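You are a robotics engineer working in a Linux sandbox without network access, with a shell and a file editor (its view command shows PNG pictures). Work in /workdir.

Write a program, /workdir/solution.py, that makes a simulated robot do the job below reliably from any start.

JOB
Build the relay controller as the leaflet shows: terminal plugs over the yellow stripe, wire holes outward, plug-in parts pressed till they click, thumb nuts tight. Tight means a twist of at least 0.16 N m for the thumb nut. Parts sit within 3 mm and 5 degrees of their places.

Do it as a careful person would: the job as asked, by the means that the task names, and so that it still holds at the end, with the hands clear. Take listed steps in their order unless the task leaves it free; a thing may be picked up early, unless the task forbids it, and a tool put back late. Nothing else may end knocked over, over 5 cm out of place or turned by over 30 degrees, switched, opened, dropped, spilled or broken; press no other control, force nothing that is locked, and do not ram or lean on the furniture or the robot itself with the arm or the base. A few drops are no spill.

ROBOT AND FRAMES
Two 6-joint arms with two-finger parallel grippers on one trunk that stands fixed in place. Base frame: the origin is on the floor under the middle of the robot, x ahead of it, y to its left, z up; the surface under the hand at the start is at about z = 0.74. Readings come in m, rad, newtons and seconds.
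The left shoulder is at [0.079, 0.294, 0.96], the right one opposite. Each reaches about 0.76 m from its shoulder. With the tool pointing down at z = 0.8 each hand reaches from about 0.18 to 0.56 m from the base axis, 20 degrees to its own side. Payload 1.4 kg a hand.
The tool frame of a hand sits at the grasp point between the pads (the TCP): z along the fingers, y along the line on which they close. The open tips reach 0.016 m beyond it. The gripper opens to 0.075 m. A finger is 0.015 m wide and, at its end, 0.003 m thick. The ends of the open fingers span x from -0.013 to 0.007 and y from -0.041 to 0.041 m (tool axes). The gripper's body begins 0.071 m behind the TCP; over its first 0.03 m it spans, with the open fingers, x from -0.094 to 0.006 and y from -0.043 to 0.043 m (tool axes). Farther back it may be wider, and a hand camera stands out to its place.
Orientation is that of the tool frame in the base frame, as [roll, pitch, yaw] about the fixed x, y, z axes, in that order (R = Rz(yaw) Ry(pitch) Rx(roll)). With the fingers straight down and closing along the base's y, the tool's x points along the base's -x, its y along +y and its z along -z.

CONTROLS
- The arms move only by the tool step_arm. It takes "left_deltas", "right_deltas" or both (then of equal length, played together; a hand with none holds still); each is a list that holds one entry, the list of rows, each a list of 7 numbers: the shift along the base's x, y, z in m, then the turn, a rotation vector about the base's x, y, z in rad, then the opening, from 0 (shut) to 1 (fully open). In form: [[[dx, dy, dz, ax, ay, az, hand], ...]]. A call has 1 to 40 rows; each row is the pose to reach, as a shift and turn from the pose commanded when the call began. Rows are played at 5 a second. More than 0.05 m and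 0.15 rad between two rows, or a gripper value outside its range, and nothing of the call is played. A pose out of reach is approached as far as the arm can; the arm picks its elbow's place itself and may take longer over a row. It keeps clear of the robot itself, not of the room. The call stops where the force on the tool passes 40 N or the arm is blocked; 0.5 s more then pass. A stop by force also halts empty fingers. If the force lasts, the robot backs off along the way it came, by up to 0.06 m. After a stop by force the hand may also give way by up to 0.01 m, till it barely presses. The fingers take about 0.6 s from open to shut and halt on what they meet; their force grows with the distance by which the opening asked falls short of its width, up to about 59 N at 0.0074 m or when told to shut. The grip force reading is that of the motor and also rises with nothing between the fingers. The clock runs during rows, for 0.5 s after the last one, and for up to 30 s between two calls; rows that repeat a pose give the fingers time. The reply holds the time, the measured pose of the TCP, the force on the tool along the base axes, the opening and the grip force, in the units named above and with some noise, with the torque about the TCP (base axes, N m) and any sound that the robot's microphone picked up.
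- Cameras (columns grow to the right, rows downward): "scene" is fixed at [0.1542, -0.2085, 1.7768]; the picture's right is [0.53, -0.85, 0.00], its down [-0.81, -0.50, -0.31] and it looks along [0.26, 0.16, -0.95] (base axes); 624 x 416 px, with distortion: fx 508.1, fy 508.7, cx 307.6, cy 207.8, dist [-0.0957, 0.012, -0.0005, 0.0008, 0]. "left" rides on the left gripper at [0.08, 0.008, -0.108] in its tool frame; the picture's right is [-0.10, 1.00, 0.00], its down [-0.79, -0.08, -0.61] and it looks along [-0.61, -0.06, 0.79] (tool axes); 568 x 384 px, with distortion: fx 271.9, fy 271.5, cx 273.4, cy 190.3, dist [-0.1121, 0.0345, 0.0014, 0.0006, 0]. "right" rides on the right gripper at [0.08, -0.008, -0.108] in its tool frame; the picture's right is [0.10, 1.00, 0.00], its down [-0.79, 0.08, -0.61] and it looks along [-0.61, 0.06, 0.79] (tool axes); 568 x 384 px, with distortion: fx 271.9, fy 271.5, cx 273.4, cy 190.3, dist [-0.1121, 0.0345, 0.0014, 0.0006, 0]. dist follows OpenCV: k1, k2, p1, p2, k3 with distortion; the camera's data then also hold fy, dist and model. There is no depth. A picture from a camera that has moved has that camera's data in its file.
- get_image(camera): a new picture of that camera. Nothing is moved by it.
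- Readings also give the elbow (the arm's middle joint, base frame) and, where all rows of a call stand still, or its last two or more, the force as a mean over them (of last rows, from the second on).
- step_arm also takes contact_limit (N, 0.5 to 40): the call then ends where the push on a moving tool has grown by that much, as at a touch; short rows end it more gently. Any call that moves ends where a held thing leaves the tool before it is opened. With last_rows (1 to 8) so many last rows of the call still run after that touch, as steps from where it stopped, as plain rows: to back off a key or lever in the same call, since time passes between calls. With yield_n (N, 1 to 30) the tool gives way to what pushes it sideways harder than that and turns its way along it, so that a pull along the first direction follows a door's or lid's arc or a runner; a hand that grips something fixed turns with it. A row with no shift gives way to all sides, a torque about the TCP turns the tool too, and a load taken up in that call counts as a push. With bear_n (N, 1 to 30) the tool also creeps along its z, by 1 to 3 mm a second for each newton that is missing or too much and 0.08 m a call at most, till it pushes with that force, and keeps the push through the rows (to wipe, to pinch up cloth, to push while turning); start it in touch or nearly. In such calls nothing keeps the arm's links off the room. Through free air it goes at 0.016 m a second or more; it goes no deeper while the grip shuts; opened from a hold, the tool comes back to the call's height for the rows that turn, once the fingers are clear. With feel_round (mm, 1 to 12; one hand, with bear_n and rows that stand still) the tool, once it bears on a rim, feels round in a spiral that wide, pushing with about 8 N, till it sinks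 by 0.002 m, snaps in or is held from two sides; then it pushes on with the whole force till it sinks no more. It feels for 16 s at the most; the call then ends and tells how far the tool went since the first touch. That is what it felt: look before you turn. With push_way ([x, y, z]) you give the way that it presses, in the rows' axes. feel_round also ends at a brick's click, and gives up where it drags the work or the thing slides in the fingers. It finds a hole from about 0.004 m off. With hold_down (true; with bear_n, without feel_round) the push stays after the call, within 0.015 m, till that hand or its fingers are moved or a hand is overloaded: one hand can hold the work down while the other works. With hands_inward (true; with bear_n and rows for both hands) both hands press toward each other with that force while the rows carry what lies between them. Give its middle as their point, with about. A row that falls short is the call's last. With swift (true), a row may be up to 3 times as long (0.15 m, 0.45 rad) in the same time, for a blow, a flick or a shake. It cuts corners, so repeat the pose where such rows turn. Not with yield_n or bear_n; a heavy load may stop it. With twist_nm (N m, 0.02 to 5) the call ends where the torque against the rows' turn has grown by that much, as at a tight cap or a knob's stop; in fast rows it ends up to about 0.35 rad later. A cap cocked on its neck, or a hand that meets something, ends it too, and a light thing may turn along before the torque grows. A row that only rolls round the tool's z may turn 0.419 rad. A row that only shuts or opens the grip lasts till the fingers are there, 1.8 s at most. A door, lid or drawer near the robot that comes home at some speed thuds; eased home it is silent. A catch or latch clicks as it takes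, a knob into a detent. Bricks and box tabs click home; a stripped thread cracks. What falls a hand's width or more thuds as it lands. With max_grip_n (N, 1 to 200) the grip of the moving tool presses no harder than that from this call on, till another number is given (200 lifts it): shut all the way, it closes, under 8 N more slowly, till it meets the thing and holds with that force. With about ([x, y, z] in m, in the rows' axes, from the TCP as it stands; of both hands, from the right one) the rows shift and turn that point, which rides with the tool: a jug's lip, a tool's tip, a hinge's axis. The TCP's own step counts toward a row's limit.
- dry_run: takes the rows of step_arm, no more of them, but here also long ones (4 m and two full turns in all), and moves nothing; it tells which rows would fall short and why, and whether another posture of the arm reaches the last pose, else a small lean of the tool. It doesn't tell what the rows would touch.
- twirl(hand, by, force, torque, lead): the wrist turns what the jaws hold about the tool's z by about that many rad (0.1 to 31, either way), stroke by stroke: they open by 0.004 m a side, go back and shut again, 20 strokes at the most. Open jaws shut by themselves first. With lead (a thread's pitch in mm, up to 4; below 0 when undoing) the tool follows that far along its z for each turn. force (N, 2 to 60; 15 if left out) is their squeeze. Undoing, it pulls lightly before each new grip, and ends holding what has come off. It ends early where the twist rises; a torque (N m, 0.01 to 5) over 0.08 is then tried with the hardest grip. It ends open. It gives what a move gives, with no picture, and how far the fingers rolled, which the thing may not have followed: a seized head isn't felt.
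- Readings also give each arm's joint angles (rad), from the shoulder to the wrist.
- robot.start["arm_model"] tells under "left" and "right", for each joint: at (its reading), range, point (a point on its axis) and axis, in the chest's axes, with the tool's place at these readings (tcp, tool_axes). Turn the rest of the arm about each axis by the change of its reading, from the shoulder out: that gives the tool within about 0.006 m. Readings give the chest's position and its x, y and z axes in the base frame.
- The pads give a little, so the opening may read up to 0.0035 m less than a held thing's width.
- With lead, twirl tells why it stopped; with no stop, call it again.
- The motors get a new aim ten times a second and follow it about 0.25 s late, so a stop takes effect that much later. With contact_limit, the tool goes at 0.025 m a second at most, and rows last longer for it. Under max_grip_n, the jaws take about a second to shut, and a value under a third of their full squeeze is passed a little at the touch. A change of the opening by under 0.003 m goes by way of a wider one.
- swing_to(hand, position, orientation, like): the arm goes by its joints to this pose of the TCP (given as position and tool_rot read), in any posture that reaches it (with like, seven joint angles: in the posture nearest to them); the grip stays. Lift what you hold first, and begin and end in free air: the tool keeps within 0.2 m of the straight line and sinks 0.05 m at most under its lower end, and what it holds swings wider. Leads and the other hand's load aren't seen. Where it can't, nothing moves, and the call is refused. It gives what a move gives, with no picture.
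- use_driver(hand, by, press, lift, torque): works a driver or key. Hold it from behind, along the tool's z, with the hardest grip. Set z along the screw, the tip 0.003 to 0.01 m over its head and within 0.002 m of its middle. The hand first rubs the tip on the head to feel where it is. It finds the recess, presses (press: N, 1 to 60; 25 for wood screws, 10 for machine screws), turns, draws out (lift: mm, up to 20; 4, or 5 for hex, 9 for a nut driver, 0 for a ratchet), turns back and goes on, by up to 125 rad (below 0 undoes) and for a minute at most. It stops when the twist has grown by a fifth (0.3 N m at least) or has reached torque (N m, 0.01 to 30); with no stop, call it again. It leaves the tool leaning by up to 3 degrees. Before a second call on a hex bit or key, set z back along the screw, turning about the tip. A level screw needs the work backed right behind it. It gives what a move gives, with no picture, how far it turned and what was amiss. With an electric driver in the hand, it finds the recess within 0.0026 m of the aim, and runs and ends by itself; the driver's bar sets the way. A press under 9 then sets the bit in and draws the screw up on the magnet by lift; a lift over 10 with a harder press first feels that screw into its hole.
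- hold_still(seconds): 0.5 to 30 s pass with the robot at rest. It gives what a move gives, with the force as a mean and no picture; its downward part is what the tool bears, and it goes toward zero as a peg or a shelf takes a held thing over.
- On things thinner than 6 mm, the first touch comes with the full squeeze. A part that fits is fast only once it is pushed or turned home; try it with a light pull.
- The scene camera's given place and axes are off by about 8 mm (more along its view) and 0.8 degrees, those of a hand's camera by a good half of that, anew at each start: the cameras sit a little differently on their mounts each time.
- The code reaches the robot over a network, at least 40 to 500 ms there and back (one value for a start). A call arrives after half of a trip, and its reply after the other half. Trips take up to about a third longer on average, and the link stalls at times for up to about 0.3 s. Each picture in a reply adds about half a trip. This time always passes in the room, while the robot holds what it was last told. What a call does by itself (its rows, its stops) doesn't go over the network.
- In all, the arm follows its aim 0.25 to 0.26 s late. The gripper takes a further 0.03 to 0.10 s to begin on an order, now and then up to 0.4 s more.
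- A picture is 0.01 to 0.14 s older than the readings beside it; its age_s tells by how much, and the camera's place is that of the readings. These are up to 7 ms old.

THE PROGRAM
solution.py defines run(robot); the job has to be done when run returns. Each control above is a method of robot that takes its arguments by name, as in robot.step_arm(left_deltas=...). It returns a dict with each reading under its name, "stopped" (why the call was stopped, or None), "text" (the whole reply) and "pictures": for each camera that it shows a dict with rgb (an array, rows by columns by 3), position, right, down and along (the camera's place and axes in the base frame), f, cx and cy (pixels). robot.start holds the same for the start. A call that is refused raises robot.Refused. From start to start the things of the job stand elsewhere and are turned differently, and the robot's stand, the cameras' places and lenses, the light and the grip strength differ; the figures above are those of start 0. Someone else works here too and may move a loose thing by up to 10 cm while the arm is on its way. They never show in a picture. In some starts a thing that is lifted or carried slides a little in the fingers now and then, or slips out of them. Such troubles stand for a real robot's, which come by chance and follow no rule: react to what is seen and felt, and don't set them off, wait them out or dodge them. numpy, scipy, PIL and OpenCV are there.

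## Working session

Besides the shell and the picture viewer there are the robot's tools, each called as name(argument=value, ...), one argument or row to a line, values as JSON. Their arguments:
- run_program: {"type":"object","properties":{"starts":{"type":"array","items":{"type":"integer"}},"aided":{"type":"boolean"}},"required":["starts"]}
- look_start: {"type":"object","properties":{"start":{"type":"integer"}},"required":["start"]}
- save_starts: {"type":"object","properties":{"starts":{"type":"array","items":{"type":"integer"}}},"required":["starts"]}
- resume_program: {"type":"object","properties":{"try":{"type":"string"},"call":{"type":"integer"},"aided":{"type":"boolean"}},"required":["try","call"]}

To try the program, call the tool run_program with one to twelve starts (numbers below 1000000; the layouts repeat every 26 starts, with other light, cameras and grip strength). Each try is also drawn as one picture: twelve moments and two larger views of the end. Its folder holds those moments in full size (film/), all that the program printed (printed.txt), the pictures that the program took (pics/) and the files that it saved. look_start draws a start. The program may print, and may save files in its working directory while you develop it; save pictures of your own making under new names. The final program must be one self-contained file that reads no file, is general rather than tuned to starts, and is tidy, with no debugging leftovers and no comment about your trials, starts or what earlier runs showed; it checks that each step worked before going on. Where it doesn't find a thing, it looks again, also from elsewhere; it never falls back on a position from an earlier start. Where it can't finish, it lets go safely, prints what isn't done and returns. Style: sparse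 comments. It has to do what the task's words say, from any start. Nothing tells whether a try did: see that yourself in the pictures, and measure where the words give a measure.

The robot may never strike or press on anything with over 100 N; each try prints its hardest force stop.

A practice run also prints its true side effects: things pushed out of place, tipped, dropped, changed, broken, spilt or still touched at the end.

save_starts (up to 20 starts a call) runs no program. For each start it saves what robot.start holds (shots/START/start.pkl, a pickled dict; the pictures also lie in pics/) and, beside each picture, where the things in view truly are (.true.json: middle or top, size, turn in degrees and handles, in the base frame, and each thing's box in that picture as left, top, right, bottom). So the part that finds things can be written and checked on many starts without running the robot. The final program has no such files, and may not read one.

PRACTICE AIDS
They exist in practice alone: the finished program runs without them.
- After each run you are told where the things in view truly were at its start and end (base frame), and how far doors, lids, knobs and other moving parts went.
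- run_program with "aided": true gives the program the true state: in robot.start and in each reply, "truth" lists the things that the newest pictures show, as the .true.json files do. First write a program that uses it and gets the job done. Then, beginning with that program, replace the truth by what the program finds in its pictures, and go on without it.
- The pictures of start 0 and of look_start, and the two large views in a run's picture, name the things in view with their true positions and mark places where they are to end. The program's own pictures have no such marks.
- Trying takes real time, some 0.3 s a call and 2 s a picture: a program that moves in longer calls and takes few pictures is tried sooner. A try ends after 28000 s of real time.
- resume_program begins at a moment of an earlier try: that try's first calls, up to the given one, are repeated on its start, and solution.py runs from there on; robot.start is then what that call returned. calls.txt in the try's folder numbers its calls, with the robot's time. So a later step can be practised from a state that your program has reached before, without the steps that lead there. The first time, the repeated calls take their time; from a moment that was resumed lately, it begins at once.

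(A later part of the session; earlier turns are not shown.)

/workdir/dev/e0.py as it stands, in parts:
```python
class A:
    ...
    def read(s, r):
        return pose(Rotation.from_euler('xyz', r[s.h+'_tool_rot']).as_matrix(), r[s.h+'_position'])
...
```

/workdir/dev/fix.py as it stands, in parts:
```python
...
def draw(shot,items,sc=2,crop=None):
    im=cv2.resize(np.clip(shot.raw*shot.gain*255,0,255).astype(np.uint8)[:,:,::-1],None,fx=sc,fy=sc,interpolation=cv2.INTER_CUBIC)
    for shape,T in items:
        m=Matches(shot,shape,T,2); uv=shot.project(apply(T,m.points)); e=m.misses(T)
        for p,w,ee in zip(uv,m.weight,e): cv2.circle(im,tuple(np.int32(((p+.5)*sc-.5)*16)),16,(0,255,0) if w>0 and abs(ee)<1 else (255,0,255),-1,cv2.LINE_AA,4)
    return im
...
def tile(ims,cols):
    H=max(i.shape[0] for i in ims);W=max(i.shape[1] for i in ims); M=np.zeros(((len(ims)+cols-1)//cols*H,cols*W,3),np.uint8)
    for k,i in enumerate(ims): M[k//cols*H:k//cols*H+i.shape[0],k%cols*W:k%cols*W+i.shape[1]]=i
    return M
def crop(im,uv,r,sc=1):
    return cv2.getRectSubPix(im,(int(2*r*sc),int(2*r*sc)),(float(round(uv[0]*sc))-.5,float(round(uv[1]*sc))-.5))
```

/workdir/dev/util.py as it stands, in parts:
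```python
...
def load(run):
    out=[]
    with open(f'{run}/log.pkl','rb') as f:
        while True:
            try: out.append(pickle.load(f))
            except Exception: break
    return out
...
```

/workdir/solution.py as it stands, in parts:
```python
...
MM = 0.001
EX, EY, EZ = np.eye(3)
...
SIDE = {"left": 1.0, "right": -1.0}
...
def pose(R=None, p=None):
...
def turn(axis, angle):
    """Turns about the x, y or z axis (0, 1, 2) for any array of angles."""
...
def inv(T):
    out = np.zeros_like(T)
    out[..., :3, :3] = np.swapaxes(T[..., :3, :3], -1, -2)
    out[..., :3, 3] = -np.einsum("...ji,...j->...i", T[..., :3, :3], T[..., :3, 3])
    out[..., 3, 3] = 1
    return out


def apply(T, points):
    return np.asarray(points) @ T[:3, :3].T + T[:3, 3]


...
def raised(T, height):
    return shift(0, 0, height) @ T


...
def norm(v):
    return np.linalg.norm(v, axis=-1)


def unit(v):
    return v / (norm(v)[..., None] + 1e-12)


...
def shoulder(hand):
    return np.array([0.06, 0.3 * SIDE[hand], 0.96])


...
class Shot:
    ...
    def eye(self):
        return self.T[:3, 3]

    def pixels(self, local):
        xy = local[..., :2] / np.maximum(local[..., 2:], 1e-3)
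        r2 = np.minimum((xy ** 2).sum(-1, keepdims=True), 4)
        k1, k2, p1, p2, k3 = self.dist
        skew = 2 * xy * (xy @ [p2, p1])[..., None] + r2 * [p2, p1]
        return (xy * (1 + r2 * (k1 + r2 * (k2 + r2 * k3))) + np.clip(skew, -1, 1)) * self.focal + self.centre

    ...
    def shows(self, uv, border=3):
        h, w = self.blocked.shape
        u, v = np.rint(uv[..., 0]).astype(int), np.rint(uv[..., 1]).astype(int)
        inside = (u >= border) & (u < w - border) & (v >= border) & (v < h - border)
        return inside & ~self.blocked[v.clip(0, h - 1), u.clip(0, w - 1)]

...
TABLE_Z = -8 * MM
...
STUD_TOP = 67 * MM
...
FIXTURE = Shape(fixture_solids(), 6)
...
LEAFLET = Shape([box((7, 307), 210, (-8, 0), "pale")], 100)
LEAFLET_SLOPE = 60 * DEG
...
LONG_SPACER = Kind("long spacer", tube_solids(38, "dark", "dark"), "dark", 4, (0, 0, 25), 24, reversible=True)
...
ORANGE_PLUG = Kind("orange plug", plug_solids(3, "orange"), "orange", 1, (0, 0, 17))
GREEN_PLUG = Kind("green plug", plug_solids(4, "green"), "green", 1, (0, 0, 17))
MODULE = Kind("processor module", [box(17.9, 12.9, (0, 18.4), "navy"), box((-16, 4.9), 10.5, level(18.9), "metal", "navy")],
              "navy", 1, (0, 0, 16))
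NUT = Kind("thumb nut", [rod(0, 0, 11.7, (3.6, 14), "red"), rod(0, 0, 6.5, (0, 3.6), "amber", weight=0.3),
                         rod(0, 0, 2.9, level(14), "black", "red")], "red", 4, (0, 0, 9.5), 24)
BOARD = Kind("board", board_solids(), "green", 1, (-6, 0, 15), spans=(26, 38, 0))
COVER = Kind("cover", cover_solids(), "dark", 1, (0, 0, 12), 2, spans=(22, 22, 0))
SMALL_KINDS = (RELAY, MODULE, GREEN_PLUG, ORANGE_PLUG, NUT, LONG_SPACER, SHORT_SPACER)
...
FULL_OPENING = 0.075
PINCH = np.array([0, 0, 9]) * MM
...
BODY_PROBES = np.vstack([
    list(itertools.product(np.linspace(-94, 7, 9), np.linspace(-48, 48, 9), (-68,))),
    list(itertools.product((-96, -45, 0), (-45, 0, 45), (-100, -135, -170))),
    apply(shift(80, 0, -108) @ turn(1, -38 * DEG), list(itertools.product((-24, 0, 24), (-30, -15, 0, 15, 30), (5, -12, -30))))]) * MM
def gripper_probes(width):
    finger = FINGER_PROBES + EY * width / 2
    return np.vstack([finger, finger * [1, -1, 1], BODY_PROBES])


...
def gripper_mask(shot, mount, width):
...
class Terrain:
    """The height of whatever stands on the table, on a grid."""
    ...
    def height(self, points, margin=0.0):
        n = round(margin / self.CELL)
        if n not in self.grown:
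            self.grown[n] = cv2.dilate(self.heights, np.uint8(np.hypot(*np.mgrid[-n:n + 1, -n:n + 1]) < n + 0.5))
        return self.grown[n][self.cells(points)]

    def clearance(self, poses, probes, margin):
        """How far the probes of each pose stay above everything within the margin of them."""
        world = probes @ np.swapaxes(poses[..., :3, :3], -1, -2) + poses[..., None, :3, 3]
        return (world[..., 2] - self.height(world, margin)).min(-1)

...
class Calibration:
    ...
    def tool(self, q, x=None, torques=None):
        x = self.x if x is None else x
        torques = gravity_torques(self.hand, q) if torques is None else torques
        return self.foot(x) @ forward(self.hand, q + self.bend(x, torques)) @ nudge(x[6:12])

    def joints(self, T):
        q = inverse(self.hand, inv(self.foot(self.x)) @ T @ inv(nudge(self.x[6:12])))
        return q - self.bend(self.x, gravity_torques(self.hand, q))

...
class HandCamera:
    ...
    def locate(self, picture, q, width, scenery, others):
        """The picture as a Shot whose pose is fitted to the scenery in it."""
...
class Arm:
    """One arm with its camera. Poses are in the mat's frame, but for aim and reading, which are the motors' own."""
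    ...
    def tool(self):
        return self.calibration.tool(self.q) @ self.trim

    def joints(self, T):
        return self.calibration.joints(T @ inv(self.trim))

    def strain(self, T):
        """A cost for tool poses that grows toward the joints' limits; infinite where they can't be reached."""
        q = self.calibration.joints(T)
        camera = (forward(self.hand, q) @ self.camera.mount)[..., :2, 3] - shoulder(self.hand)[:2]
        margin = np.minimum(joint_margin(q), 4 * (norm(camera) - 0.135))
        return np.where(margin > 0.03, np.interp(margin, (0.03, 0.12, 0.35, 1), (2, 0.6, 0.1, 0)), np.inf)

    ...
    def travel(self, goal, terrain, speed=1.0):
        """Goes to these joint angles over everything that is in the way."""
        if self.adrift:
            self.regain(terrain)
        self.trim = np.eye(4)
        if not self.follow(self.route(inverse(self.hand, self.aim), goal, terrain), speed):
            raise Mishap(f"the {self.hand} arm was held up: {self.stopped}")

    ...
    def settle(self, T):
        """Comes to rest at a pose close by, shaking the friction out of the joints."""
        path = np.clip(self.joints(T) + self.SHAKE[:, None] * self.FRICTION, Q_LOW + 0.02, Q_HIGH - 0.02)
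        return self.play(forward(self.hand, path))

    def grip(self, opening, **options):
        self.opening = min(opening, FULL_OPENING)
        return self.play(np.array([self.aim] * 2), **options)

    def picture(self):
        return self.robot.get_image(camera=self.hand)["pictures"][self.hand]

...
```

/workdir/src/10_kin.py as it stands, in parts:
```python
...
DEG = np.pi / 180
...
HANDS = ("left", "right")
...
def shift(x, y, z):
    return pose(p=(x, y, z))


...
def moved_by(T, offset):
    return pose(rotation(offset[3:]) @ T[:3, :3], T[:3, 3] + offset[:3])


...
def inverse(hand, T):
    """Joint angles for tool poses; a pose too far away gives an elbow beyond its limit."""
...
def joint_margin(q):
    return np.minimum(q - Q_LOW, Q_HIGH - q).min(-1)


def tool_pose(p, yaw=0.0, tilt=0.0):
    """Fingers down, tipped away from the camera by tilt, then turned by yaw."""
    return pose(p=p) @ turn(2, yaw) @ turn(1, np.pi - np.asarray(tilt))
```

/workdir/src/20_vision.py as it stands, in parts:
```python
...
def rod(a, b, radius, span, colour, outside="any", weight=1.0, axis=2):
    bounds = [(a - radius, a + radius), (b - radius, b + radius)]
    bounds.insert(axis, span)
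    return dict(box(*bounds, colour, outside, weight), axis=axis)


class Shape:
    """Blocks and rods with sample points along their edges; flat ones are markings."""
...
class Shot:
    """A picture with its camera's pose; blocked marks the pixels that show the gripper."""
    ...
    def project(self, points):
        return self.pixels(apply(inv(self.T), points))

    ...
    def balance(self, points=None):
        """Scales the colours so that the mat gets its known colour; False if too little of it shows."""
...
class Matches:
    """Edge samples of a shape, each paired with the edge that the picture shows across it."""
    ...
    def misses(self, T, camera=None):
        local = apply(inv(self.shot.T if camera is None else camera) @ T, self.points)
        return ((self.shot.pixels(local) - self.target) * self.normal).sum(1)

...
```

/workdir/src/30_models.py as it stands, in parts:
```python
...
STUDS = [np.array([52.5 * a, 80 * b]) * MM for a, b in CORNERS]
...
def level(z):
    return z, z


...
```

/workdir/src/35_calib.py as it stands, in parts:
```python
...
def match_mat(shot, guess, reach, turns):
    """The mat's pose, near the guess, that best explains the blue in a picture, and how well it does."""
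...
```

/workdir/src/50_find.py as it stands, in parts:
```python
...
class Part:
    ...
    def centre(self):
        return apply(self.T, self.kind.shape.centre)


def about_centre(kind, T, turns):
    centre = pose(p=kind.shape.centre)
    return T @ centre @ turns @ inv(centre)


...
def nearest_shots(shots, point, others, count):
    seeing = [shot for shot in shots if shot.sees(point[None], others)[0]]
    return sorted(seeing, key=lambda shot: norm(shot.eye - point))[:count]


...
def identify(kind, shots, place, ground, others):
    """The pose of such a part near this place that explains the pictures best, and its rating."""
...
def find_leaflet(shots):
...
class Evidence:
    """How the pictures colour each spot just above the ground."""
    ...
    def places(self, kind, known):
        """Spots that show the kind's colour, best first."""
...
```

```bash
cd /workdir && cat > t8.py <<'E'
exec(open('dev/lib.py').read())
import pickle
S={}
for st in range(26):
    d=pickle.load(open(f'shots/{st}/start.pkl','rb')); sc=Shot(d['pictures']['scene']); sc.balance()
    site,score=match_mat(sc,shift(.38,0,.748),0.25,np.arange(-10,11,2)*DEG)
    x=round((site[0,3]-.347)/.05)*.05+.347; y=round((site[1,3]+.005)/.05)*.05-.005; S[st]=(round(x,3),round(y,3))
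print(S)
for xy in sorted(set(S.values())):
    out=''
    for s in STUDS:
        for h in HANDS:
            T=tool_pose([xy[0]+s[0],xy[1]+s[1],.748+.085],np.arange(0,360,5)*DEG,0); out+=' %s%3d'%(h[0],5*(joint_margin(inverse(h,T))>0.03).sum())
        out+=' |'
    print(xy,[k for k in S if S[k]==xy],out)
E
python3 t8.py
```

```text
{0: (0.347, -0.005), 1: (0.397, -0.005), 2: (0.347, 0.045), 3: (0.397, -0.005), 4: (0.397, -0.005), 5: (0.397, -0.055), 6: (0.347, 0.045), 7: (0.347, -0.155), 8: (0.397, -0.005), 9: (0.347, -0.055), 10: (0.397, -0.055), 11: (0.347, 0.045), 12: (0.397, -0.105), 13: (0.347, -0.055), 14: (0.347, 0.045), 15: (0.347, -0.155), 16: (0.447, -0.055), 17: (0.347, -0.105), 18: (0.397, -0.055), 19: (0.397, -0.005), 20: (0.397, -0.055), 21: (0.397, -0.155), 22: (0.397, -0.005), 23: (0.347, -0.105), 24: (0.347, -0.105), 25: (0.397, -0.005)}
(0.347, -0.155) [7, 15]  l100 r245 | l  0 r245 | l240 r245 | l  0 r255 |
(0.347, -0.105) [17, 23, 24]  l240 r245 | l  0 r245 | l245 r245 | l 15 r250 |
(0.347, -0.055) [9, 13]  l245 r240 | l  0 r245 | l245 r245 | l140 r245 |
(0.347, -0.005) [0]  l245 r100 | l 80 r240 | l245 r240 | l240 r250 |
(0.347, 0.045) [2, 6, 11, 14]  l240 r  0 | l245 r240 | l250 r175 | l245 r245 |
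(0.397, -0.155) [21]  l 10 r245 | l  0 r245 | l240 r245 | l  0 r250 |
(0.397, -0.105) [12]  l100 r245 | l  0 r245 | l245 r245 | l  0 r250 |
(0.397, -0.055) [5, 10, 18, 20]  l245 r100 | l  0 r240 | l245 r245 | l 60 r245 |
(0.397, -0.005) [1, 3, 4, 8, 19, 22, 25]  l245 r 10 | l  0 r245 | l245 r240 | l240 r245 |
(0.447, -0.055) [16]  l 70 r  0 | l  0 r245 | l245 r245 | l  0 r245 |
```

```bash
cd /workdir && python3 - <<'E'
import re
s=open('dev/lib.py').read()
s=re.sub(r'TRUE_SITE=\{.*\}','TRUE_SITE={0: (0.347, -0.005), 1: (0.397, -0.005), 2: (0.347, 0.045), 3: (0.397, -0.005), 4: (0.397, -0.005), 5: (0.397, -0.055), 6: (0.347, 0.045), 7: (0.347, -0.155), 8: (0.397, -0.005), 9: (0.347, -0.055), 10: (0.397, -0.055), 11: (0.347, 0.045), 12: (0.397, -0.105), 13: (0.347, -0.055), 14: (0.347, 0.045), 15: (0.347, -0.155), 16: (0.447, -0.055), 17: (0.347, -0.105), 18: (0.397, -0.055), 19: (0.397, -0.005), 20: (0.397, -0.055), 21: (0.397, -0.155), 22: (0.397, -0.005), 23: (0.347, -0.105), 24: (0.347, -0.105), 25: (0.397, -0.005)}',s)
open('dev/lib.py','w').write(s)
E
cat > src/55_bench.py <<'E'


# ---------------------------------------------------------------- keeping track of the table

TABLE_AREA = np.array([(x, y, 0.005) for x in np.arange(-0.13, 0.38, 0.035) for y in np.arange(-0.51, 0.52, 0.035)
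                       if x < 0.3 or abs(y) > 0.15])


class Outlooks:
    """The postures from which an arm can look over the table."""

    def __init__(self, arm, terrain):
        bearing, out, z, roll, tilt = (a.ravel() for a in np.meshgrid(
            np.arange(-70, 41, 11) * DEG * SIDE[arm.hand], np.arange(0.24, 0.62, 0.05), (0.083, 0.12, 0.2),
            np.arange(-105, 106, 30) * DEG, np.array([-20, 0, 25]) * DEG))
        T = tool_pose(np.zeros(3), bearing + roll, tilt)
        T[:, :2, 3] = np.c_[out * np.cos(bearing), out * np.sin(bearing)] + shoulder(arm.hand)[:2]
        T = inv(arm.calibration.site) @ T
        T[:, 2, 3] = z
        T = T[arm.strain(T) < 1.2]
        self.tools = T[terrain.clearance(T, gripper_probes(FULL_OPENING)[::7], 0.03) > 0.03]
        self.cameras = self.tools @ arm.camera.mount
        self.frame = Shot(arm.robot.start["pictures"][arm.hand])
        self.frame.blocked = ndimage.maximum_filter(gripper_mask(self.frame, arm.camera.mount, FULL_OPENING), 31)

    def quality(self, points):
        out = np.zeros((len(self.tools), len(points)), np.float32)
        for k, point in enumerate(points):
            ray = point - self.cameras[:, :3, 3]
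            uv = self.frame.pixels(np.einsum("ni,nij->nj", ray, self.cameras[:, :3, :3]))
            out[:, k] = (self.frame.shows(uv, 25) * np.interp(norm(ray), (0.15, 0.33, 0.65), (1, 0.7, 0))
                         * np.interp(-unit(ray)[:, 2], (0.4, 0.65, 0.85, 1), (0, 1, 1, 0.7)))
        return out

    def unhidden(self, point, terrain):
        line = point + np.arange(0.015, 0.13, 0.006)[:, None, None] * unit(self.cameras[:, :3, 3] - point)
        return (line[..., 2] > terrain.height(line)).all(0)


class Bench:
    """What is known of the things on the table, and the looking that keeps it up to date."""

    def __init__(self, robot):
        scene = Shot(robot.start["pictures"]["scene"])
        scene.balance()
        site, _ = match_mat(scene, shift(0.38, 0, 0.748), 0.25, np.arange(-10, 11, 2) * DEG)
        self.arms = [Arm(robot, hand, site) for hand in HANDS]
        self.parts, self.busy, self.terrains = [], None, {}
        self.fixture = (FIXTURE, np.eye(4))
        self.floor = Terrain([self.fixture])
        self.leaflets = [(LEAFLET, shift(0.25, y, TABLE_Z) @ turn(1, -LEAFLET_SLOPE)) for y in (-0.07, 0.08)]
        self.fixed = Terrain(self.leaflets, self.floor)
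        for arm in self.arms:
            arm.camera.locate(robot.start["pictures"][arm.hand], arm.q, arm.width, [self.fixture], [])
            arm.travel(arm.rest, self.fixed)
        self.outlooks = [Outlooks(arm, self.fixed) for arm in self.arms]

    def things(self, but=None):
        return [(part.kind.shape, part.T) for part in self.parts if part is not but]

    def fitted(self, kind):
        return [part for part in self.parts if part.kind is kind and part.fitted]

    def loose(self, kind):
        return [part for part in self.parts if part.kind is kind and not part.fitted]

    def terrain(self, but=None):
        key = b"".join(T.tobytes() for _, T in self.things(but))
        if key not in self.terrains:
            self.terrains = dict(list(self.terrains.items())[-1:] + [(key, Terrain(self.things(but), self.fixed))])
        return self.terrains[key]

    def ground(self, kind):
        """What a loose part of this kind may lie on."""
        return self.floor if kind.large else Terrain([(p.kind.shape, p.T) for p in self.parts if p.kind.large], self.floor)

    def park(self):
        if self.busy:
            self.busy.travel(self.busy.rest, self.terrain())
        self.busy = None

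    def go(self, arm, q, speed=1.0):
        if arm is not self.busy:
            self.park()
        self.busy = arm
        arm.travel(q, self.terrain(), speed)

    def look(self, arm, held=()):
        """Takes a picture, and from it the tool's true pose."""
        scenery = [self.fixture] + [(BOARD.shape, part.T) for part in self.fitted(BOARD)]
        others = [thing for thing in self.things() if thing[1] is not scenery[-1][1]]
        shot = arm.camera.locate(arm.picture(), arm.q, arm.width, scenery, [*others, *held])
        arm.trim = inv(arm.calibration.tool(arm.q)) @ shot.tool
        return shot

    def survey(self, points, count, earlier=(), but=None):
        """Pictures of these points from several sides."""
        terrain, need, chosen = self.terrain(but), np.ones(len(points)), []
        quality = np.vstack([outlooks.quality(points) for outlooks in self.outlooks])
        eyes = np.vstack([outlooks.cameras[:, :3, 3] for outlooks in self.outlooks])
        options = [(arm, T) for arm, outlooks in zip(self.arms, self.outlooks) for T in outlooks.tools]
        side = np.array([SIDE[arm.hand] for arm, _ in options])
        appeal = np.ones(len(options))
        if len(points) == 1:
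            appeal *= 0.2 + np.concatenate([outlooks.unhidden(points[0], terrain) for outlooks in self.outlooks])
            appeal *= 1 + 0.2 * side * (SIDE[self.busy.hand] if self.busy else 0)
        for shot in earlier:
            appeal *= np.minimum(norm(eyes - shot.eye) / 0.2, 1)
        while len(chosen) < count and appeal.any():
            k = (quality @ need * appeal).argmax()
            appeal[k] = 0
            if self.terrain().clearance(options[k][1], gripper_probes(FULL_OPENING), 0.02) > 0.02:
                chosen.append(options[k])
                need *= 1 - 0.75 * quality[k]
                appeal *= np.minimum(norm(eyes - eyes[k]) / (0.2 if len(points) == 1 else 0.08), 1)
        shots = []
        for arm in sorted(self.arms, key=lambda arm: arm is not self.busy):
            postures = [arm.calibration.joints(T) for owner, T in chosen if owner is arm]
            while postures:
                arm.opening = FULL_OPENING
                self.go(arm, postures.pop(np.argmin(norm(np.array(postures) - arm.q))))
                shots.append(self.look(arm))
        return shots

    def search(self, kinds, shots, points):
        """Adds the missing parts of these kinds that the pictures show among these points."""
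        low, high = points.min(0) - 0.02, points.max(0) + 0.02
        evidence = Evidence(shots, low, high, self.ground(kinds[0]), self.leaflets[0][1])
        for kind in kinds:
            missing = kind.count - len(self.loose(kind) + self.fitted(kind))
            known, ground = [self.fixture, *self.things()], self.ground(kind)
            fits = []
            for place in evidence.places(kind, known)[:missing + 4]:
                if sum(rating > 0.6 for _, rating in fits) < missing:
                    fits.append(identify(kind, shots, place, ground, known + self.leaflets))
                    known += [(kind.shape, T) for T, rating in fits[-1:] if rating > 0.4]
            for T, rating in sorted(fits, key=lambda fit: -fit[1]):
                part = Part(kind, T)
                if missing and rating > 0.17 and all(norm(part.centre - p.centre) > 0.011 for p in self.parts):
                    self.parts.append(part)
                    missing -= 1

    def take_stock(self):
        shots = self.survey(TABLE_AREA, 16)
        self.leaflets = [(LEAFLET, find_leaflet(shots))]
        self.fixed, self.terrains = Terrain(self.leaflets, self.floor), {}
        self.outlooks = [Outlooks(arm, self.fixed) for arm in self.arms]
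        self.search((BOARD, COVER, *SMALL_KINDS), shots, TABLE_AREA)

    def inspect(self, part):
        """Looks closely at a part to bring its pose up to date; gives the pictures, or none if it is gone."""
        kind, shots = part.kind, []
        others = [self.fixture, *self.leaflets, *self.things(part)]
        for count in (2, 1, 1):
            place = apply(part.T, kind.patch)
            shots += self.survey(place[None], count, shots, part)
            T, rating = identify(kind, shots, place, self.ground(kind), others)
            trace("inspect", kind.name, len(shots), rating, T)
            if rating > 0.2:
                part.T = T
            if rating > 0.45 or rating < 0.08:
                break
        return shots if rating > 0.2 else []
E
cat > src/60_plan.py <<'E'


# ---------------------------------------------------------------- planning grips

TILTS = (np.arange(72) - 36) * 5 * DEG
CLOSINGS = np.array([turn(2, np.pi / 2), np.eye(4), turn(0, np.pi / 2)])
TO_PINCH = pose(p=PINCH)
REGRIP_COST = 4.0
RELEASE_GAP = 0.003
# Inexact grips for awkward parts, with what they cost: shifted, twisted or leaning.
FUDGES = [(TO_PINCH @ shift(x * MM, 0, 0) @ turn(2, twist * DEG) @ turn(0, lean * DEG) @ inv(TO_PINCH),
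           abs(x) / 3 + (twist / 10) ** 2 + (lean / 10) ** 2)
          for x in (0, -3, 3) for twist in (0, -12, 12, -24, 24) for lean in (0, -10, 10, -20, 20) if not (x and lean)]


def holds_of(kind):
    """Every way to pinch a part: the tool's pose in the part's frame, and the axis along which it closes."""
    holds, axes = [], []
    for axis, flip in itertools.product(np.flatnonzero(kind.spans)[int(kind.round):], HALF_TURNS[:2]):
        holds.append(pose(p=kind.shape.centre if axis == 2 else kind.pinch) @ CLOSINGS[axis] @ flip @ turn(1, TILTS))
        axes += [axis] * len(TILTS)
    return np.concatenate(holds) @ inv(TO_PINCH), np.array(axes)


def downward(tools):
    return (abs(tools[..., 2, 1]) < 0.45) & (tools[..., 2, 2] < -0.55)


def effort(arm, tools):
    """What it costs the arm to come down to these poses."""
    cost = np.full(tools.shape[:-2], np.inf)
    down = downward(tools)
    cost[down] = arm.strain(tools[down]) + 2.5 * np.arccos(-tools[down][:, 2, 2].clip(-1, 1)) ** 2
    return cost


def crowding(terrain, tools, width, floor=0.001):
    """A cost for tool poses that come near other things; infinite where they touch."""
    probes = gripper_probes(width)
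    fingers, body = probes[:-len(BODY_PROBES)], BODY_PROBES
    cost = np.where(terrain.clearance(tools, fingers, 0.002) > floor, 0, np.inf)
    cost += 0.7 * (terrain.clearance(tools, fingers, 0.006) < floor)
    return cost + np.interp(terrain.clearance(tools, body, 0.008), (0.004, 0.02), (1, 0), np.inf)


def cheapest(costs, extra):
    """The index and size of the least sum of a cost and an extra one that is slow to work out."""
    order = np.argsort(costs)[:np.isfinite(costs).sum()]
    best, least = None, np.inf
    for start in range(0, len(order), 150):
        some = order[start:start + 150]
        if costs[some[0]] >= least:
            break
        sums = costs[some] + extra(some)
        if sums.min() < least:
            best, least = some[sums.argmin()], sums.min()
    return best, least


class Grip:
    """A way to take a part, and once it is taken, the tool's pose in the part's frame."""

    def __init__(self, arm, part, hold, axis, gap, cost):
        self.arm, self.part, self.hold, self.axis, self.gap, self.cost = arm, part, hold, axis, gap, cost
        self.span = part.kind.spans[axis]


class Plan:
    """The cheapest ways to get a kind of part to its goals, if need be by setting it down and taking it anew."""

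    def __init__(self, bench, kind, goals):
        self.bench, self.kind = bench, kind
        self.spins = turn(2, np.arange(kind.spins) * 2 * np.pi / kind.spins)
        self.goals = (np.array(goals)[:, None] @ self.spins).reshape(-1, 4, 4)
        if kind.reversible:
            self.goals = np.concatenate([self.goals, about_centre(kind, self.goals, HALF_TURNS[2])])
        self.holds, self.axes = holds_of(kind)
        terrain = bench.terrain()
        finish = np.array([[self.fitting(arm, hold, kind.spans[axis], terrain)[1] for hold, axis in zip(self.holds, self.axes)]
                           for arm in bench.arms])
        self.rests, taking, leaving = self.staging()
        self.held = finish
        for _ in range(4):
            self.resting = (taking + self.held[:, None]).min((0, 2)) + REGRIP_COST
            self.held = np.minimum(finish, (leaving + self.resting[:, None]).min(1, initial=np.inf))

    def fitting(self, arm, hold, span, terrain):
        """The best goal for a part that is held in this way, and its cost."""
        if not downward(hold) and not (self.kind.reversible and downward(HALF_TURNS[2] @ hold)):
            return None, np.inf
        if self.kind is NUT and hold[2, 2] > -np.cos(12 * DEG):
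            return None, np.inf
        tools = self.goals @ hold
        k, cost = cheapest(effort(arm, tools) + effort(arm, raised(tools, STUD_TOP - self.goals[0, 2, 3])),
                           lambda some: crowding(terrain, tools[some], span + 2 * RELEASE_GAP))
        return (None, cost) if k is None else (self.goals[k], cost)

    def spots(self):
        """Free places for setting a part down, spread over the mat."""
        if self.kind.large:
            return np.array([[-0.015, y, 0.008] for y in (0.245, -0.245)])
        grid = np.mgrid[-0.07:0.18:0.008, -0.36:0.36:0.008, :1].reshape(3, -1).T
        terrain = self.bench.terrain()
        grid = grid[(abs(terrain.height(grid, 0.026)) < 0.001) & (terrain.height(grid, 0.04) < 0.009)]
        wishes = [(0.11, y, 0) for y in (-0.12, 0, 0.12)] + [(-0.02, y, 0) for y in (-0.245, -0.15, 0.15, 0.245)]
        return grid[np.unique([norm(grid - wish).argmin() for wish in wishes])]

    def staging(self):
        """Poses in which a part can be set down, and what it costs each arm to take or leave it there with each hold."""
        kind, shape = self.kind, self.kind.shape
        stances = STANCES[[0] if kind.large else [0, 1, 2, 3] if kind.round else range(6)]
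        turns = (YAWS[:, None] @ stances @ pose(p=-shape.centre)).reshape(-1, 4, 4)
        turns[:, 2, 3] -= (shape.corners @ turns[:, 2, :3].T + turns[:, 2, 3]).min(0)
        across, along = (np.einsum("rij,hj->irh", turns[:, :3, :3], self.holds[:, :3, k]) for k in (1, 2))
        yaw = np.rint(np.arctan2(-across[0], across[1]) / (15 * DEG)).astype(int) % 24
        tilt = np.rint(np.arctan2(along[0] * across[1] - along[1] * across[0], -along[2]) / (5 * DEG) + 36).astype(int) % 72
        askew = np.where(abs(across[2]) < 0.1, 0, np.inf) + np.where(kind.round & (abs(turns[:, 2:3, 2]) < 0.5), 6, 0)
        terrain = self.bench.terrain(self.bench.loose(kind)[0] if kind.large else None)
        rests, taking, leaving = [], [], []
        for spot in self.spots():
            tools = tool_pose(spot + 0.013 * EZ, np.arange(24)[:, None] * 15 * DEG, TILTS) @ inv(TO_PINCH)
            ease = np.array([effort(arm, tools) for arm in self.bench.arms])
            usable = np.isfinite(ease).any(0)
            ease[:, usable] += crowding(terrain, tools[usable], 0.036)
            tipped = np.min([np.roll(ease, k, -1) + 0.5 * k * k for k in self.tips()], 0)
            poses = pose(p=spot) @ turns
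            free = terrain.clearance(poses, kind.paint.points, 0.006) > -0.001
            rests.append(poses[free])
            taking.append((ease[:, yaw, tilt] + askew)[:, free])
            leaving.append((tipped[:, yaw, tilt] + askew)[:, free])
        return np.concatenate(rests), np.concatenate(taking, 1), np.concatenate(leaving, 1)

    def tips(self):
        """By how many steps of tilt a part may lean when it is let go, and still settle."""
        most = 0 if self.kind.large else 1 if self.kind is LONG_SPACER else 3
        return np.arange(-most, most + 1)

    def leaving(self, grip):
        """The best pose in which to let go of a held part for now, the pose that it settles in, and the cost."""
        terrain, tips = self.bench.terrain(), self.tips()
        tools = (self.rests[:, None] @ grip.hold @ TO_PINCH @ turn(1, tips * 5 * DEG) @ inv(TO_PINCH)).reshape(-1, 4, 4)
        costs = (self.resting[:, None] + 0.5 * tips ** 2).ravel() + effort(grip.arm, tools)
        width = grip.span + 2 * RELEASE_GAP

        def grounded(some):
            low = np.minimum(terrain.clearance(tools[some] @ inv(grip.hold), self.kind.paint.points, 0),
                             terrain.clearance(tools[some], gripper_probes(width)[:-len(BODY_PROBES)], 0.002) - 0.0015)
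            out = tools[some].copy()
            out[..., 2, 3] -= low
            return out

        def extra(some):
            drop = terrain.clearance(grounded(some) @ inv(grip.hold), self.kind.paint.points, 0)
            return crowding(terrain, grounded(some), width) + (drop / 0.003) ** 2

        k, cost = cheapest(costs, extra)
        return (None, None, cost) if k is None else (grounded(k) @ inv(grip.hold), self.rests[k // len(tips)], cost)

    def taking(self, part):
        """The best grip on a part as it lies."""
        grips = [self.best_grip(part, arm, held, FUDGES[:1]) for arm, held in zip(self.bench.arms, self.held)]
        if min(grip.cost for grip in grips) > 3 * REGRIP_COST:
            grips += [self.best_grip(part, arm, held, FUDGES[1:]) for arm, held in zip(self.bench.arms, self.held)]
        return min(grips, key=lambda grip: grip.cost)

    def best_grip(self, part, arm, held, fudges):
        kind, terrain = self.kind, self.bench.terrain(part)
        tools = (part.T @ (self.spins if kind.round else np.eye(4)[None]))[:, None] @ self.holds
        usable = downward(tools) & np.isfinite(held)
        index = np.tile(np.nonzero(usable)[1], len(fudges))
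        costs = np.repeat([cost for _, cost in fudges], usable.sum()) + held[index]
        tools = np.concatenate([tools[usable] @ fudge for fudge, _ in fudges])
        costs += effort(arm, tools) + 5 * tools[:, 2, 1] ** 2
        top = apply(part.T, kind.paint.points)[:, 2].max()
        rolling = kind.round and abs(part.T[2, 2]) < 0.7
        best = Grip(arm, part, None, 1, 0, np.inf)
        for axis, (gap, narrow) in itertools.product(np.unique(self.axes), ((0.007, 0), (0.003, 1))):
            width = kind.spans[axis] + 2 * gap
            fingers = np.vstack([gripper_probes(w)[:-len(BODY_PROBES)] for w in (width, kind.spans[axis])])
            highest = part.centre[2] - 0.001 if rolling and axis < 2 else top - 0.0035

            def clear(some):
                out = tools[some].copy()
                out[..., 2, 3] += np.maximum(0.002 - terrain.clearance(out, fingers, 0.002), 0)
                return out

            def extra(some):
                out = clear(some)
                depth = highest - (out[:, 2, :3] @ fingers.T + out[:, 2, 3:]).min(1)
                return crowding(terrain, out, width) + np.interp(depth, (0, 0.003), (2, 0), np.inf)

            k, cost = cheapest(np.where((self.axes[index] == axis) & (costs + narrow < best.cost), costs + narrow, np.inf), extra)
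            if cost < best.cost:
                best = Grip(arm, part, inv(part.T) @ clear(k), axis, gap, cost)
        return best
E
cat > dev/log.py <<'E'


# ---- development logger
import pickle as _pk, time as _tm, os as _os, traceback as _tb
_LOG = [None]


def _fmt(a):
    if isinstance(a, np.ndarray) and a.shape == (4, 4):
        return '<%.1f %.1f %.1f | %.1f %.1f %.1f>' % (*a[:3, 3] * 1e3, *Rotation.from_matrix(a[:3, :3]).as_euler('xyz', degrees=True))
    if isinstance(a, np.ndarray): return '[' + ' '.join('%.1f' % x for x in a.ravel()) + ']'
    return '%.3f' % a if isinstance(a, (float, np.floating)) else str(a)


def trace(*a):
    r = _LOG[0]
    with open('trace.txt', 'a') as f:
        f.write('%4d %6.1f %s ' % (r.n, r.time, (r.pic or '').split('_')[0]) + ' '.join(_fmt(x) for x in a) + '\n')


def mmdeg(o):
    return np.r_[o[:3] * 1e3, o[3:] / DEG]


class _Log:
    def __init__(self, robot):
        self._r = robot; self.start = robot.start; self.Refused = robot.Refused
        self._f = open('log.pkl', 'wb'); self._dump('start', {}, robot.start); self.n = 0; self.last = robot.start; self.t0 = _tm.time(); self.wall = 0
        self.pic = None; self.time = 0

    def _dump(self, name, kw, r):
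        r = dict(r); r['pictures'] = {c: {k: v for k, v in p.items() if k != 'rgb'} for c, p in r.get('pictures', {}).items()}
        if name == 'get_image':
            fs = sorted((f for f in _os.listdir('pics') if f.endswith(kw['camera'] + '.png')), key=lambda f: int(f.split('_')[0]))
            self.pic = r['file'] = fs[-1] if fs else None
        _pk.dump((name, kw, r), self._f); self._f.flush()

    def note(self, tag, data):
        _pk.dump(('note', tag, data), self._f); self._f.flush()

    def __getattr__(self, name):
        fn = getattr(self._r, name)

        def call(**kw):
            t = _tm.time(); r = fn(**kw); self.wall += _tm.time() - t; self.n += 1; self.last = r; self.time = r.get('time', self.time)
            self._dump(name, kw, r)
            return r
        return call


_look = Bench.look


def _look2(self, arm, held=()):
    s = _look(self, arm, held)
    _LOG[0].note('shot', dict(file=_LOG[0].pic, hand=arm.hand, T=s.T, tool=s.tool, gain=s.gain, share=s.share, focal=s.focal, centre=s.centre, dist=s.dist,
                              mount=arm.camera.mount, width=arm.width, q=arm.q, trim=arm.trim, held=[T for _, T in held], leaflet=self.leaflets[0][1],
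                              parts=[(p.kind.name, p.T, p.fitted) for p in self.parts]))
    return s


Bench.look = _look2
_run = run


def run(robot):
    import warnings; warnings.filterwarnings('ignore', message='Gimbal')
    r = _LOG[0] = _Log(robot)
    try:
        _run(r)
    except Exception:
        trace(_tb.format_exc()); print(_tb.format_exc()[-400:])
    finally:
        print('wall %.0f calls %.0f cpu %.0f' % (_tm.time() - r.t0, r.wall, _tm.process_time()))
E
cat > dev/e4.py <<'E'

import pickle
def run(robot):
    bench = Bench(robot)
    bench.take_stock()
    for p in bench.parts: trace(p.kind.name, p.T)
    for p in list(bench.parts):
        if not p.kind.large and (p.T[2, 2] < 0.98 or p.kind in (MODULE, GREEN_PLUG, ORANGE_PLUG)):
            bench.inspect(p)
    bench.park()
    print(len(bench.parts), 'parts')
    for a in bench.arms: a.robot = None
    bench.outlooks = None; bench.terrains = {}
    pickle.dump(dict(parts=[(p.kind.name, p.T) for p in bench.parts], leaflet=bench.leaflets[0][1], cal=[(a.hand, a.calibration.site, a.calibration.x) for a in bench.arms]), open('bench.pkl', 'wb'))
E
cat src/*.py dev/e4.py dev/log.py > solution.py && python3 -c "import solution"
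```

```text
(no output)
```

run_program(
  starts=[1,8],
)

```text
start 1: the program ran to its end; ended at 102 s after 69 calls; force stops 0; side effects: none; picture: runs/007_start1/film.png
truly, at the start (base frame, m): short spacer middle [0.282, -0.05, 0.746], turned 100.0 degrees; long spacer middle [0.511, 0.107, 0.767], turned -16.0 degrees; short spacer middle [0.576, -0.108, 0.754], turned -71.0 degrees; long spacer middle [0.545, -0.036, 0.767], turned 160.0 degrees; short spacer middle [0.473, -0.355, 0.754], turned 47.0 degrees; long spacer middle [0.528, -0.199, 0.767], turned 115.0 degrees; short spacer middle [0.497, 0.0, 0.754], turned -103.0 degrees; long spacer middle [0.558, -0.402, 0.759], turned -130.0 degrees; main board middle [0.378, 0.345, 0.765], turned -90.0 degrees; clear cover middle [0.382, -0.25, 0.767], turned -90.0 degrees; plug-in relay middle [0.507, 0.202, 0.763], turned -5.0 degrees; plug-in relay middle [0.398, 0.143, 0.763], turned -94.0 degrees; plug-in relay middle [0.509, 0.266, 0.763], turned 169.0 degrees; green terminal plug middle [0.494, 0.4, 0.747], turned -167.0 degrees; orange terminal plug middle [0.621, 0.174, 0.747], turned -59.0 degrees; processor module middle [0.583, 0.366, 0.757], turned -50.0 degrees
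truly, at the end (base frame, m): long spacer middle [0.511, 0.107, 0.767], turned -16.0 degrees; short spacer middle [0.576, -0.108, 0.754], turned -71.0 degrees; long spacer middle [0.545, -0.036, 0.767], turned 160.0 degrees; short spacer middle [0.473, -0.355, 0.754], turned 47.0 degrees; long spacer middle [0.528, -0.199, 0.767], turned 115.0 degrees; short spacer middle [0.497, 0.0, 0.754], turned -103.0 degrees; long spacer middle [0.558, -0.402, 0.759], turned -130.0 degrees; main board middle [0.378, 0.345, 0.765], turned -90.0 degrees; clear cover middle [0.382, -0.25, 0.767], turned -90.0 degrees; plug-in relay middle [0.507, 0.202, 0.763], turned -5.0 degrees; plug-in relay middle [0.398, 0.143, 0.763], turned -94.0 degrees; plug-in relay middle [0.509, 0.266, 0.763], turned 169.0 degrees; green terminal plug middle [0.494, 0.4, 0.747], turned -167.0 degrees; orange terminal plug middle [0.621, 0.174, 0.747], turned -59.0 degrees; processor module middle [0.583, 0.366, 0.757], turned -50.0 degrees; thumb nut middle [0.618, 0.285, 0.751], turned 101.0 degrees
20 parts
wall 86 calls 73 cpu 13

start 8: the program ran to its end; ended at 114 s after 75 calls; force stops 0; side effects: none; picture: runs/007_start8/film.png
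truly, at the start (base frame, m): short spacer middle [0.547, -0.244, 0.754], turned -7.0 degrees; long spacer middle [0.283, -0.195, 0.746], turned 89.0 degrees; short spacer middle [0.523, -0.272, 0.754], turned -83.0 degrees; long spacer middle [0.626, 0.046, 0.759], turned -172.0 degrees; short spacer middle [0.713, -0.241, 0.746], turned 37.0 degrees; long spacer middle [0.701, -0.347, 0.759], turned -125.0 degrees; short spacer middle [0.287, -0.309, 0.746], turned -89.0 degrees; long spacer middle [0.498, -0.241, 0.767], turned -87.0 degrees; main board middle [0.382, 0.24, 0.769], turned -90.0 degrees; clear cover middle [0.382, -0.25, 0.767], turned -90.0 degrees; plug-in relay middle [0.628, 0.143, 0.754], turned 93.0 degrees; plug-in relay middle [0.552, 0.198, 0.763], turned 158.0 degrees; plug-in relay middle [0.626, -0.035, 0.755], turned -118.0 degrees; green terminal plug middle [0.452, 0.361, 0.758], turned 138.0 degrees; orange terminal plug middle [0.514, 0.402, 0.747], turned 133.0 degrees; processor module middle [0.615, 0.248, 0.754], turned 71.0 degrees
truly, at the end (base frame, m): short spacer middle [0.547, -0.244, 0.754], turned -7.0 degrees; long spacer middle [0.283, -0.195, 0.746], turned 89.0 degrees; short spacer middle [0.523, -0.272, 0.754], turned -83.0 degrees; long spacer middle [0.626, 0.046, 0.759], turned -172.0 degrees; short spacer middle [0.713, -0.241, 0.746], turned 37.0 degrees; long spacer middle [0.701, -0.347, 0.759], turned -125.0 degrees; short spacer middle [0.287, -0.309, 0.746], turned -89.0 degrees; long spacer middle [0.498, -0.241, 0.767], turned -87.0 degrees; main board middle [0.382, 0.24, 0.769], turned -90.0 degrees; clear cover middle [0.382, -0.25, 0.767], turned -90.0 degrees; plug-in relay middle [0.628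, 0.143, 0.754], turned 93.0 degrees; plug-in relay middle [0.552, 0.198, 0.763], turned 158.0 degrees; plug-in relay middle [0.626, -0.035, 0.755], turned -118.0 degrees; green terminal plug middle [0.452, 0.361, 0.758], turned 138.0 degrees; orange terminal plug middle [0.514, 0.402, 0.747], turned 133.0 degrees; processor module middle [0.615, 0.248, 0.754], turned 71.0 degrees
20 parts
wall 91 calls 80 cpu 12
```

```bash
cd /workdir && cat >> dev/lib.py <<'E'
KINDS={k.name:k for k in (BOARD,COVER,*SMALL_KINDS)}
def trace(*a): pass
def mmdeg(o): return np.r_[o[:3]*1e3,o[3:]/DEG]
np.set_printoptions(precision=2,suppress=True,linewidth=200)
def fmt(a): return '<%.1f %.1f %.1f | %.1f %.1f %.1f>' % (*a[:3, 3] * 1e3, *Rotation.from_matrix(a[:3, :3]).as_euler('xyz', degrees=True))
class Run:
    def __init__(s,name):
        s.dir=sorted(glob.glob(f'/workdir/runs/{name}'))[-1]; s.L=load(s.dir); s.N={int(r['file'].split('_')[0]):r for n,kw,r in s.L if n=='note' and kw=='shot'}
    def shot(s,k):
        r=s.N[k]; T=r['T']
        x=Shot(dict(rgb=cv2.imread(f"{s.dir}/pics/{r['file']}")[:,:,::-1].copy(),f=r['focal'][0],fy=r['focal'][1],cx=r['centre'][0],cy=r['centre'][1],dist=r['dist'],right=T[:3,0],down=T[:3,1],along=T[:3,2],position=T[:3,3]))
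        x.gain=r['gain']; x.tool=r['tool']; x.share=r['share']; x.blocked=gripper_mask(x,r['mount'],r['width']); x.r=r
        x.things=[(KINDS[n].shape,T) for n,T,f in r['parts']]; return x
def zoom(s,p,items=(),r=40,sc=4):
    return crop(draw(s,items,sc),s.project(np.array(p))+.5,r,sc)
E
sed -i 's/^    def __getattr__(self, name):/    def __getattr__(self, name):/' dev/log.py
cat runs/007_start1/trace.txt | cut -c1-110; grep inspect runs/007_start8/trace.txt
```

```text
  44   48.9 052 board <-18.8 349.0 3.3 | -4.9 0.1 -0.1>
  44   48.9 052 cover <-14.6 -245.1 8.5 | 0.1 -0.1 0.1>
  44   48.9 052 relay <109.8 207.2 -0.0 | -0.0 -0.0 85.7>
  44   48.9 052 relay <1.1 148.1 -0.0 | 0.0 0.0 176.1>
  44   48.9 052 relay <111.8 271.2 -0.0 | 0.0 0.0 -101.7>
  44   48.9 052 processor module <185.9 371.0 0.0 | 0.0 -0.0 40.2>
  44   48.9 052 green plug <94.3 414.8 -0.6 | 53.0 -90.0 49.8>
  44   48.9 052 orange plug <214.9 173.9 -0.6 | 162.0 90.0 -166.8>
  44   48.9 052 thumb nut <197.9 -244.0 -0.0 | 0.0 -0.0 170.9>
  44   48.9 052 thumb nut <-116.0 185.1 -8.0 | -0.0 -0.0 90.6>
  44   48.9 052 thumb nut <218.9 -26.4 -8.0 | 0.0 -0.0 57.7>
  44   48.9 052 thumb nut <230.6 292.9 3.7 | -180.0 -90.0 -168.5>
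  44   48.9 052 long spacer <113.9 112.0 0.0 | 0.0 -0.0 -148.6>
  44   48.9 052 long spacer <148.1 -30.9 0.0 | 0.0 -0.0 -103.1>
  44   48.9 052 long spacer <131.0 -194.1 0.0 | 0.0 -0.0 -118.0>
  44   48.9 052 long spacer <161.0 -396.6 -8.0 | -0.0 -0.0 -143.8>
  44   48.9 052 short spacer <-114.8 -44.7 -8.0 | 0.0 -0.0 -160.6>
  44   48.9 052 short spacer <100.0 5.0 0.0 | 0.0 -0.0 -162.1>
  44   48.9 052 short spacer <76.2 -349.9 0.0 | 0.0 -0.0 -89.4>
  44   48.9 052 short spacer <179.1 -103.0 0.0 | 0.0 -0.0 -63.1>
  51   70.1 062 inspect processor module 2 0.803 <185.6 370.2 0.0 | 0.0 0.0 40.1>
  55   76.7 067 inspect green plug 2 0.742 <98.3 394.1 -0.6 | -41.6 -90.0 -35.6>
  59   84.3 072 inspect orange plug 2 1.126 <215.2 174.3 -0.6 | -30.8 90.0 0.0>
  63   90.8 077 inspect thumb nut 2 0.438 <230.8 293.0 3.7 | 180.0 -90.0 -168.4>
  65   93.6 079 inspect thumb nut 3 0.425 <230.8 293.0 3.7 | 180.0 -90.0 -168.6>
  67   98.7 082 inspect thumb nut 4 0.425 <230.8 292.9 3.7 | 180.0 -90.0 -168.7>
  47   67.2 057 inspect relay 2 0.736 <216.1 147.4 6.0 | -130.3 90.0 -126.6>
  51   76.0 062 inspect processor module 2 0.632 <217.2 252.5 -4.2 | 5.7 -12.5 160.8>
  55   81.9 067 inspect green plug 2 1.091 <54.5 365.6 0.0 | 0.0 -0.0 -132.7>
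  59   88.8 072 inspect orange plug 2 1.211 <109.2 399.4 -0.6 | 71.8 -90.0 150.4>
  65   97.7 079 inspect long spacer 2 1.077 <-133.3 -189.3 -1.6 | 0.0 -90.0 178.8>
  73  111.3 089 inspect short spacer 2 1.017 <126.0 -266.9 0.0 | 0.0 -0.0 14.5>
```

```bash
cd /workdir && cat > t9.py <<'E'
exec(open('dev/lib.py').read())
R=Run('007_start1'); print(list(R.N))
ims=[]
for k in (65,67): ims.append(zoom(R.shot(k),[.096,.404,0],r=35))
for k in (70,72): ims.append(zoom(R.shot(k),[.222,.174,0],r=35))
for k in (75,77,79,82): ims.append(zoom(R.shot(k),[.222,.292,0.003],r=35))
cv2.imwrite('v/a.png',tile(ims,4))
E
python3 t9.py
```

```text
[8, 10, 13, 15, 17, 21, 24, 27, 33, 35, 37, 40, 42, 44, 48, 52, 59, 62, 64, 67, 69, 72, 74, 77, 79, 82]Traceback (most recent call last):
  File "/workdir/t9.py", line 4, in <module>
    for k in (65,67): ims.append(zoom(R.shot(k),[.096,.404,0],r=35))
                                      ~~~~~~^^^
  File "<string>", line 40, in shot
KeyError: 65
```

```bash
cd /workdir && sed -i 's/(65,67)/(64,67)/;s/(70,72)/(69,72)/;s/(75,77/(74,77/' t9.py && python3 t9.py >/dev/null
```

```text
(no output)
```

View /workdir/v/a.png

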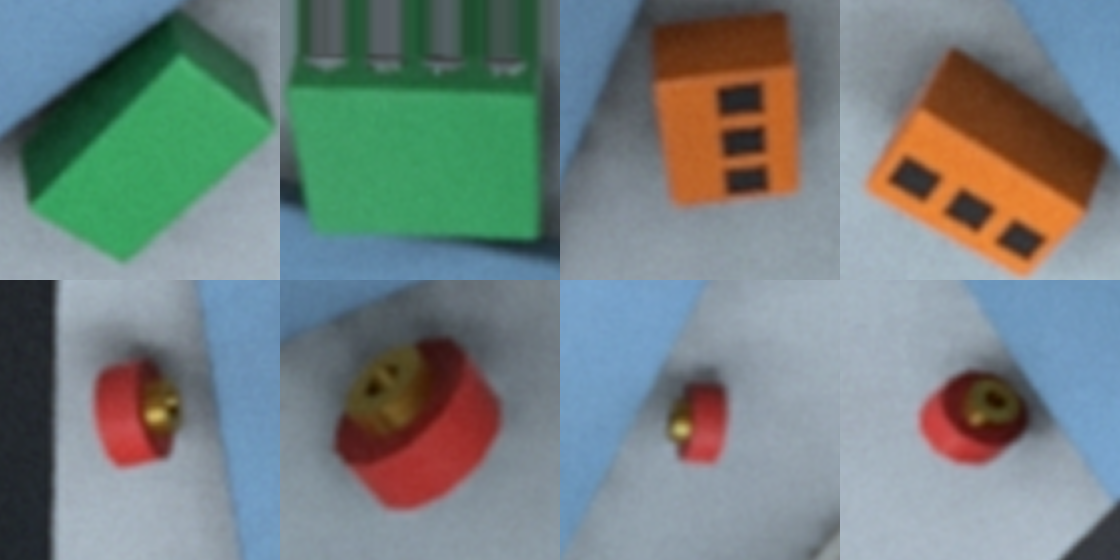

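```bash
cd /workdir && cat > t9.py <<'E'
exec(open('dev/lib.py').read())
R=Run('007_start1')
S=[R.shot(k) for k in (74,77,79,82)]
T=[T for n,T,f in S[-1].r['parts'] if n=='thumb nut']
fn=lambda g:[rod(0,0,g['R'],(g['a'],14),'red'),rod(0,0,g['r'],(g['b'],g['a']),'amber'),rod(0,0,g['h'],level(14),'black','red')]
g=dict(R=11.7,a=3.6,r=6.5,b=-2,h=2.9)
from scipy.optimize import least_squares
P=T[3]
for reach in (5,3,2,2):
    sh=Shape(fn(g),1); ms=[Matches(s,sh,P,reach) for s in S]
    def f(x):
        s2=fn(dict(zip(g,x[6:]))); mid=np.array([s['middle'] for s in s2]); half=np.array([s['half'] for s in s2]); out=[]
        for m in ms:
            m2=copy.copy(m); m2.points=mid[m.owner]+(m.points-sh.middle[m.owner])/(sh.half[m.owner]+1e-12)*half[m.owner]; out.append(m2.misses(moved_by(P,x[:6]*1e-3))*np.sqrt(m.weight))
        return np.r_[np.concatenate(out),x[:6]*1e-3]
    x=least_squares(f,np.r_[np.zeros(6),list(g.values())],loss='cauchy').x; g=dict(zip(g,x[6:])); P=moved_by(P,x[:6]*1e-3)
print({k:round(v,2) for k,v in g.items()},fmt(P))
ims=[zoom(s,[.222,.292,0.003],[(Shape(fn(g),2),P)],r=35) for s in S]
A=[R.shot(k) for k in R.N]
for t in T[:3]:
    c=apply(t,NUT.shape.centre); s=nearest_shots(A,c,[],6); s=sorted(s,key=lambda s:unit(s.eye-c)[2]); ims+=[zoom(s[0],c,[(NUT.shape,t)],r=17.5,sc=8)]
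cv2.imwrite('v/a.png',tile(ims,4))
for f in glob.glob('shots/*/pics/*.true.json'):
    d=json.load(open(f)); d=d if isinstance(d,list) else d['things']
    for x in d:
        if 'nut' in x['name']: print(x); break
    else: continue
    break
E
python3 t9.py 2>&1 | grep -v Gimbal
```

```text
{'R': np.float64(11.83), 'a': np.float64(3.81), 'r': np.float64(6.5), 'b': np.float64(-2.0), 'h': np.float64(2.9)} <231.7 292.5 2.0 | 87.6 -73.2 -76.9>
{'name': 'thumb nut', 'centre': [0.614, 0.259, 0.747], 'size': [0.024, 0.024, 0.014], 'yaw': -173.0, 'tilt': 0, 'foot_top_z': [0.74, 0.754], 'box': [171, 289, 181, 299]}
```

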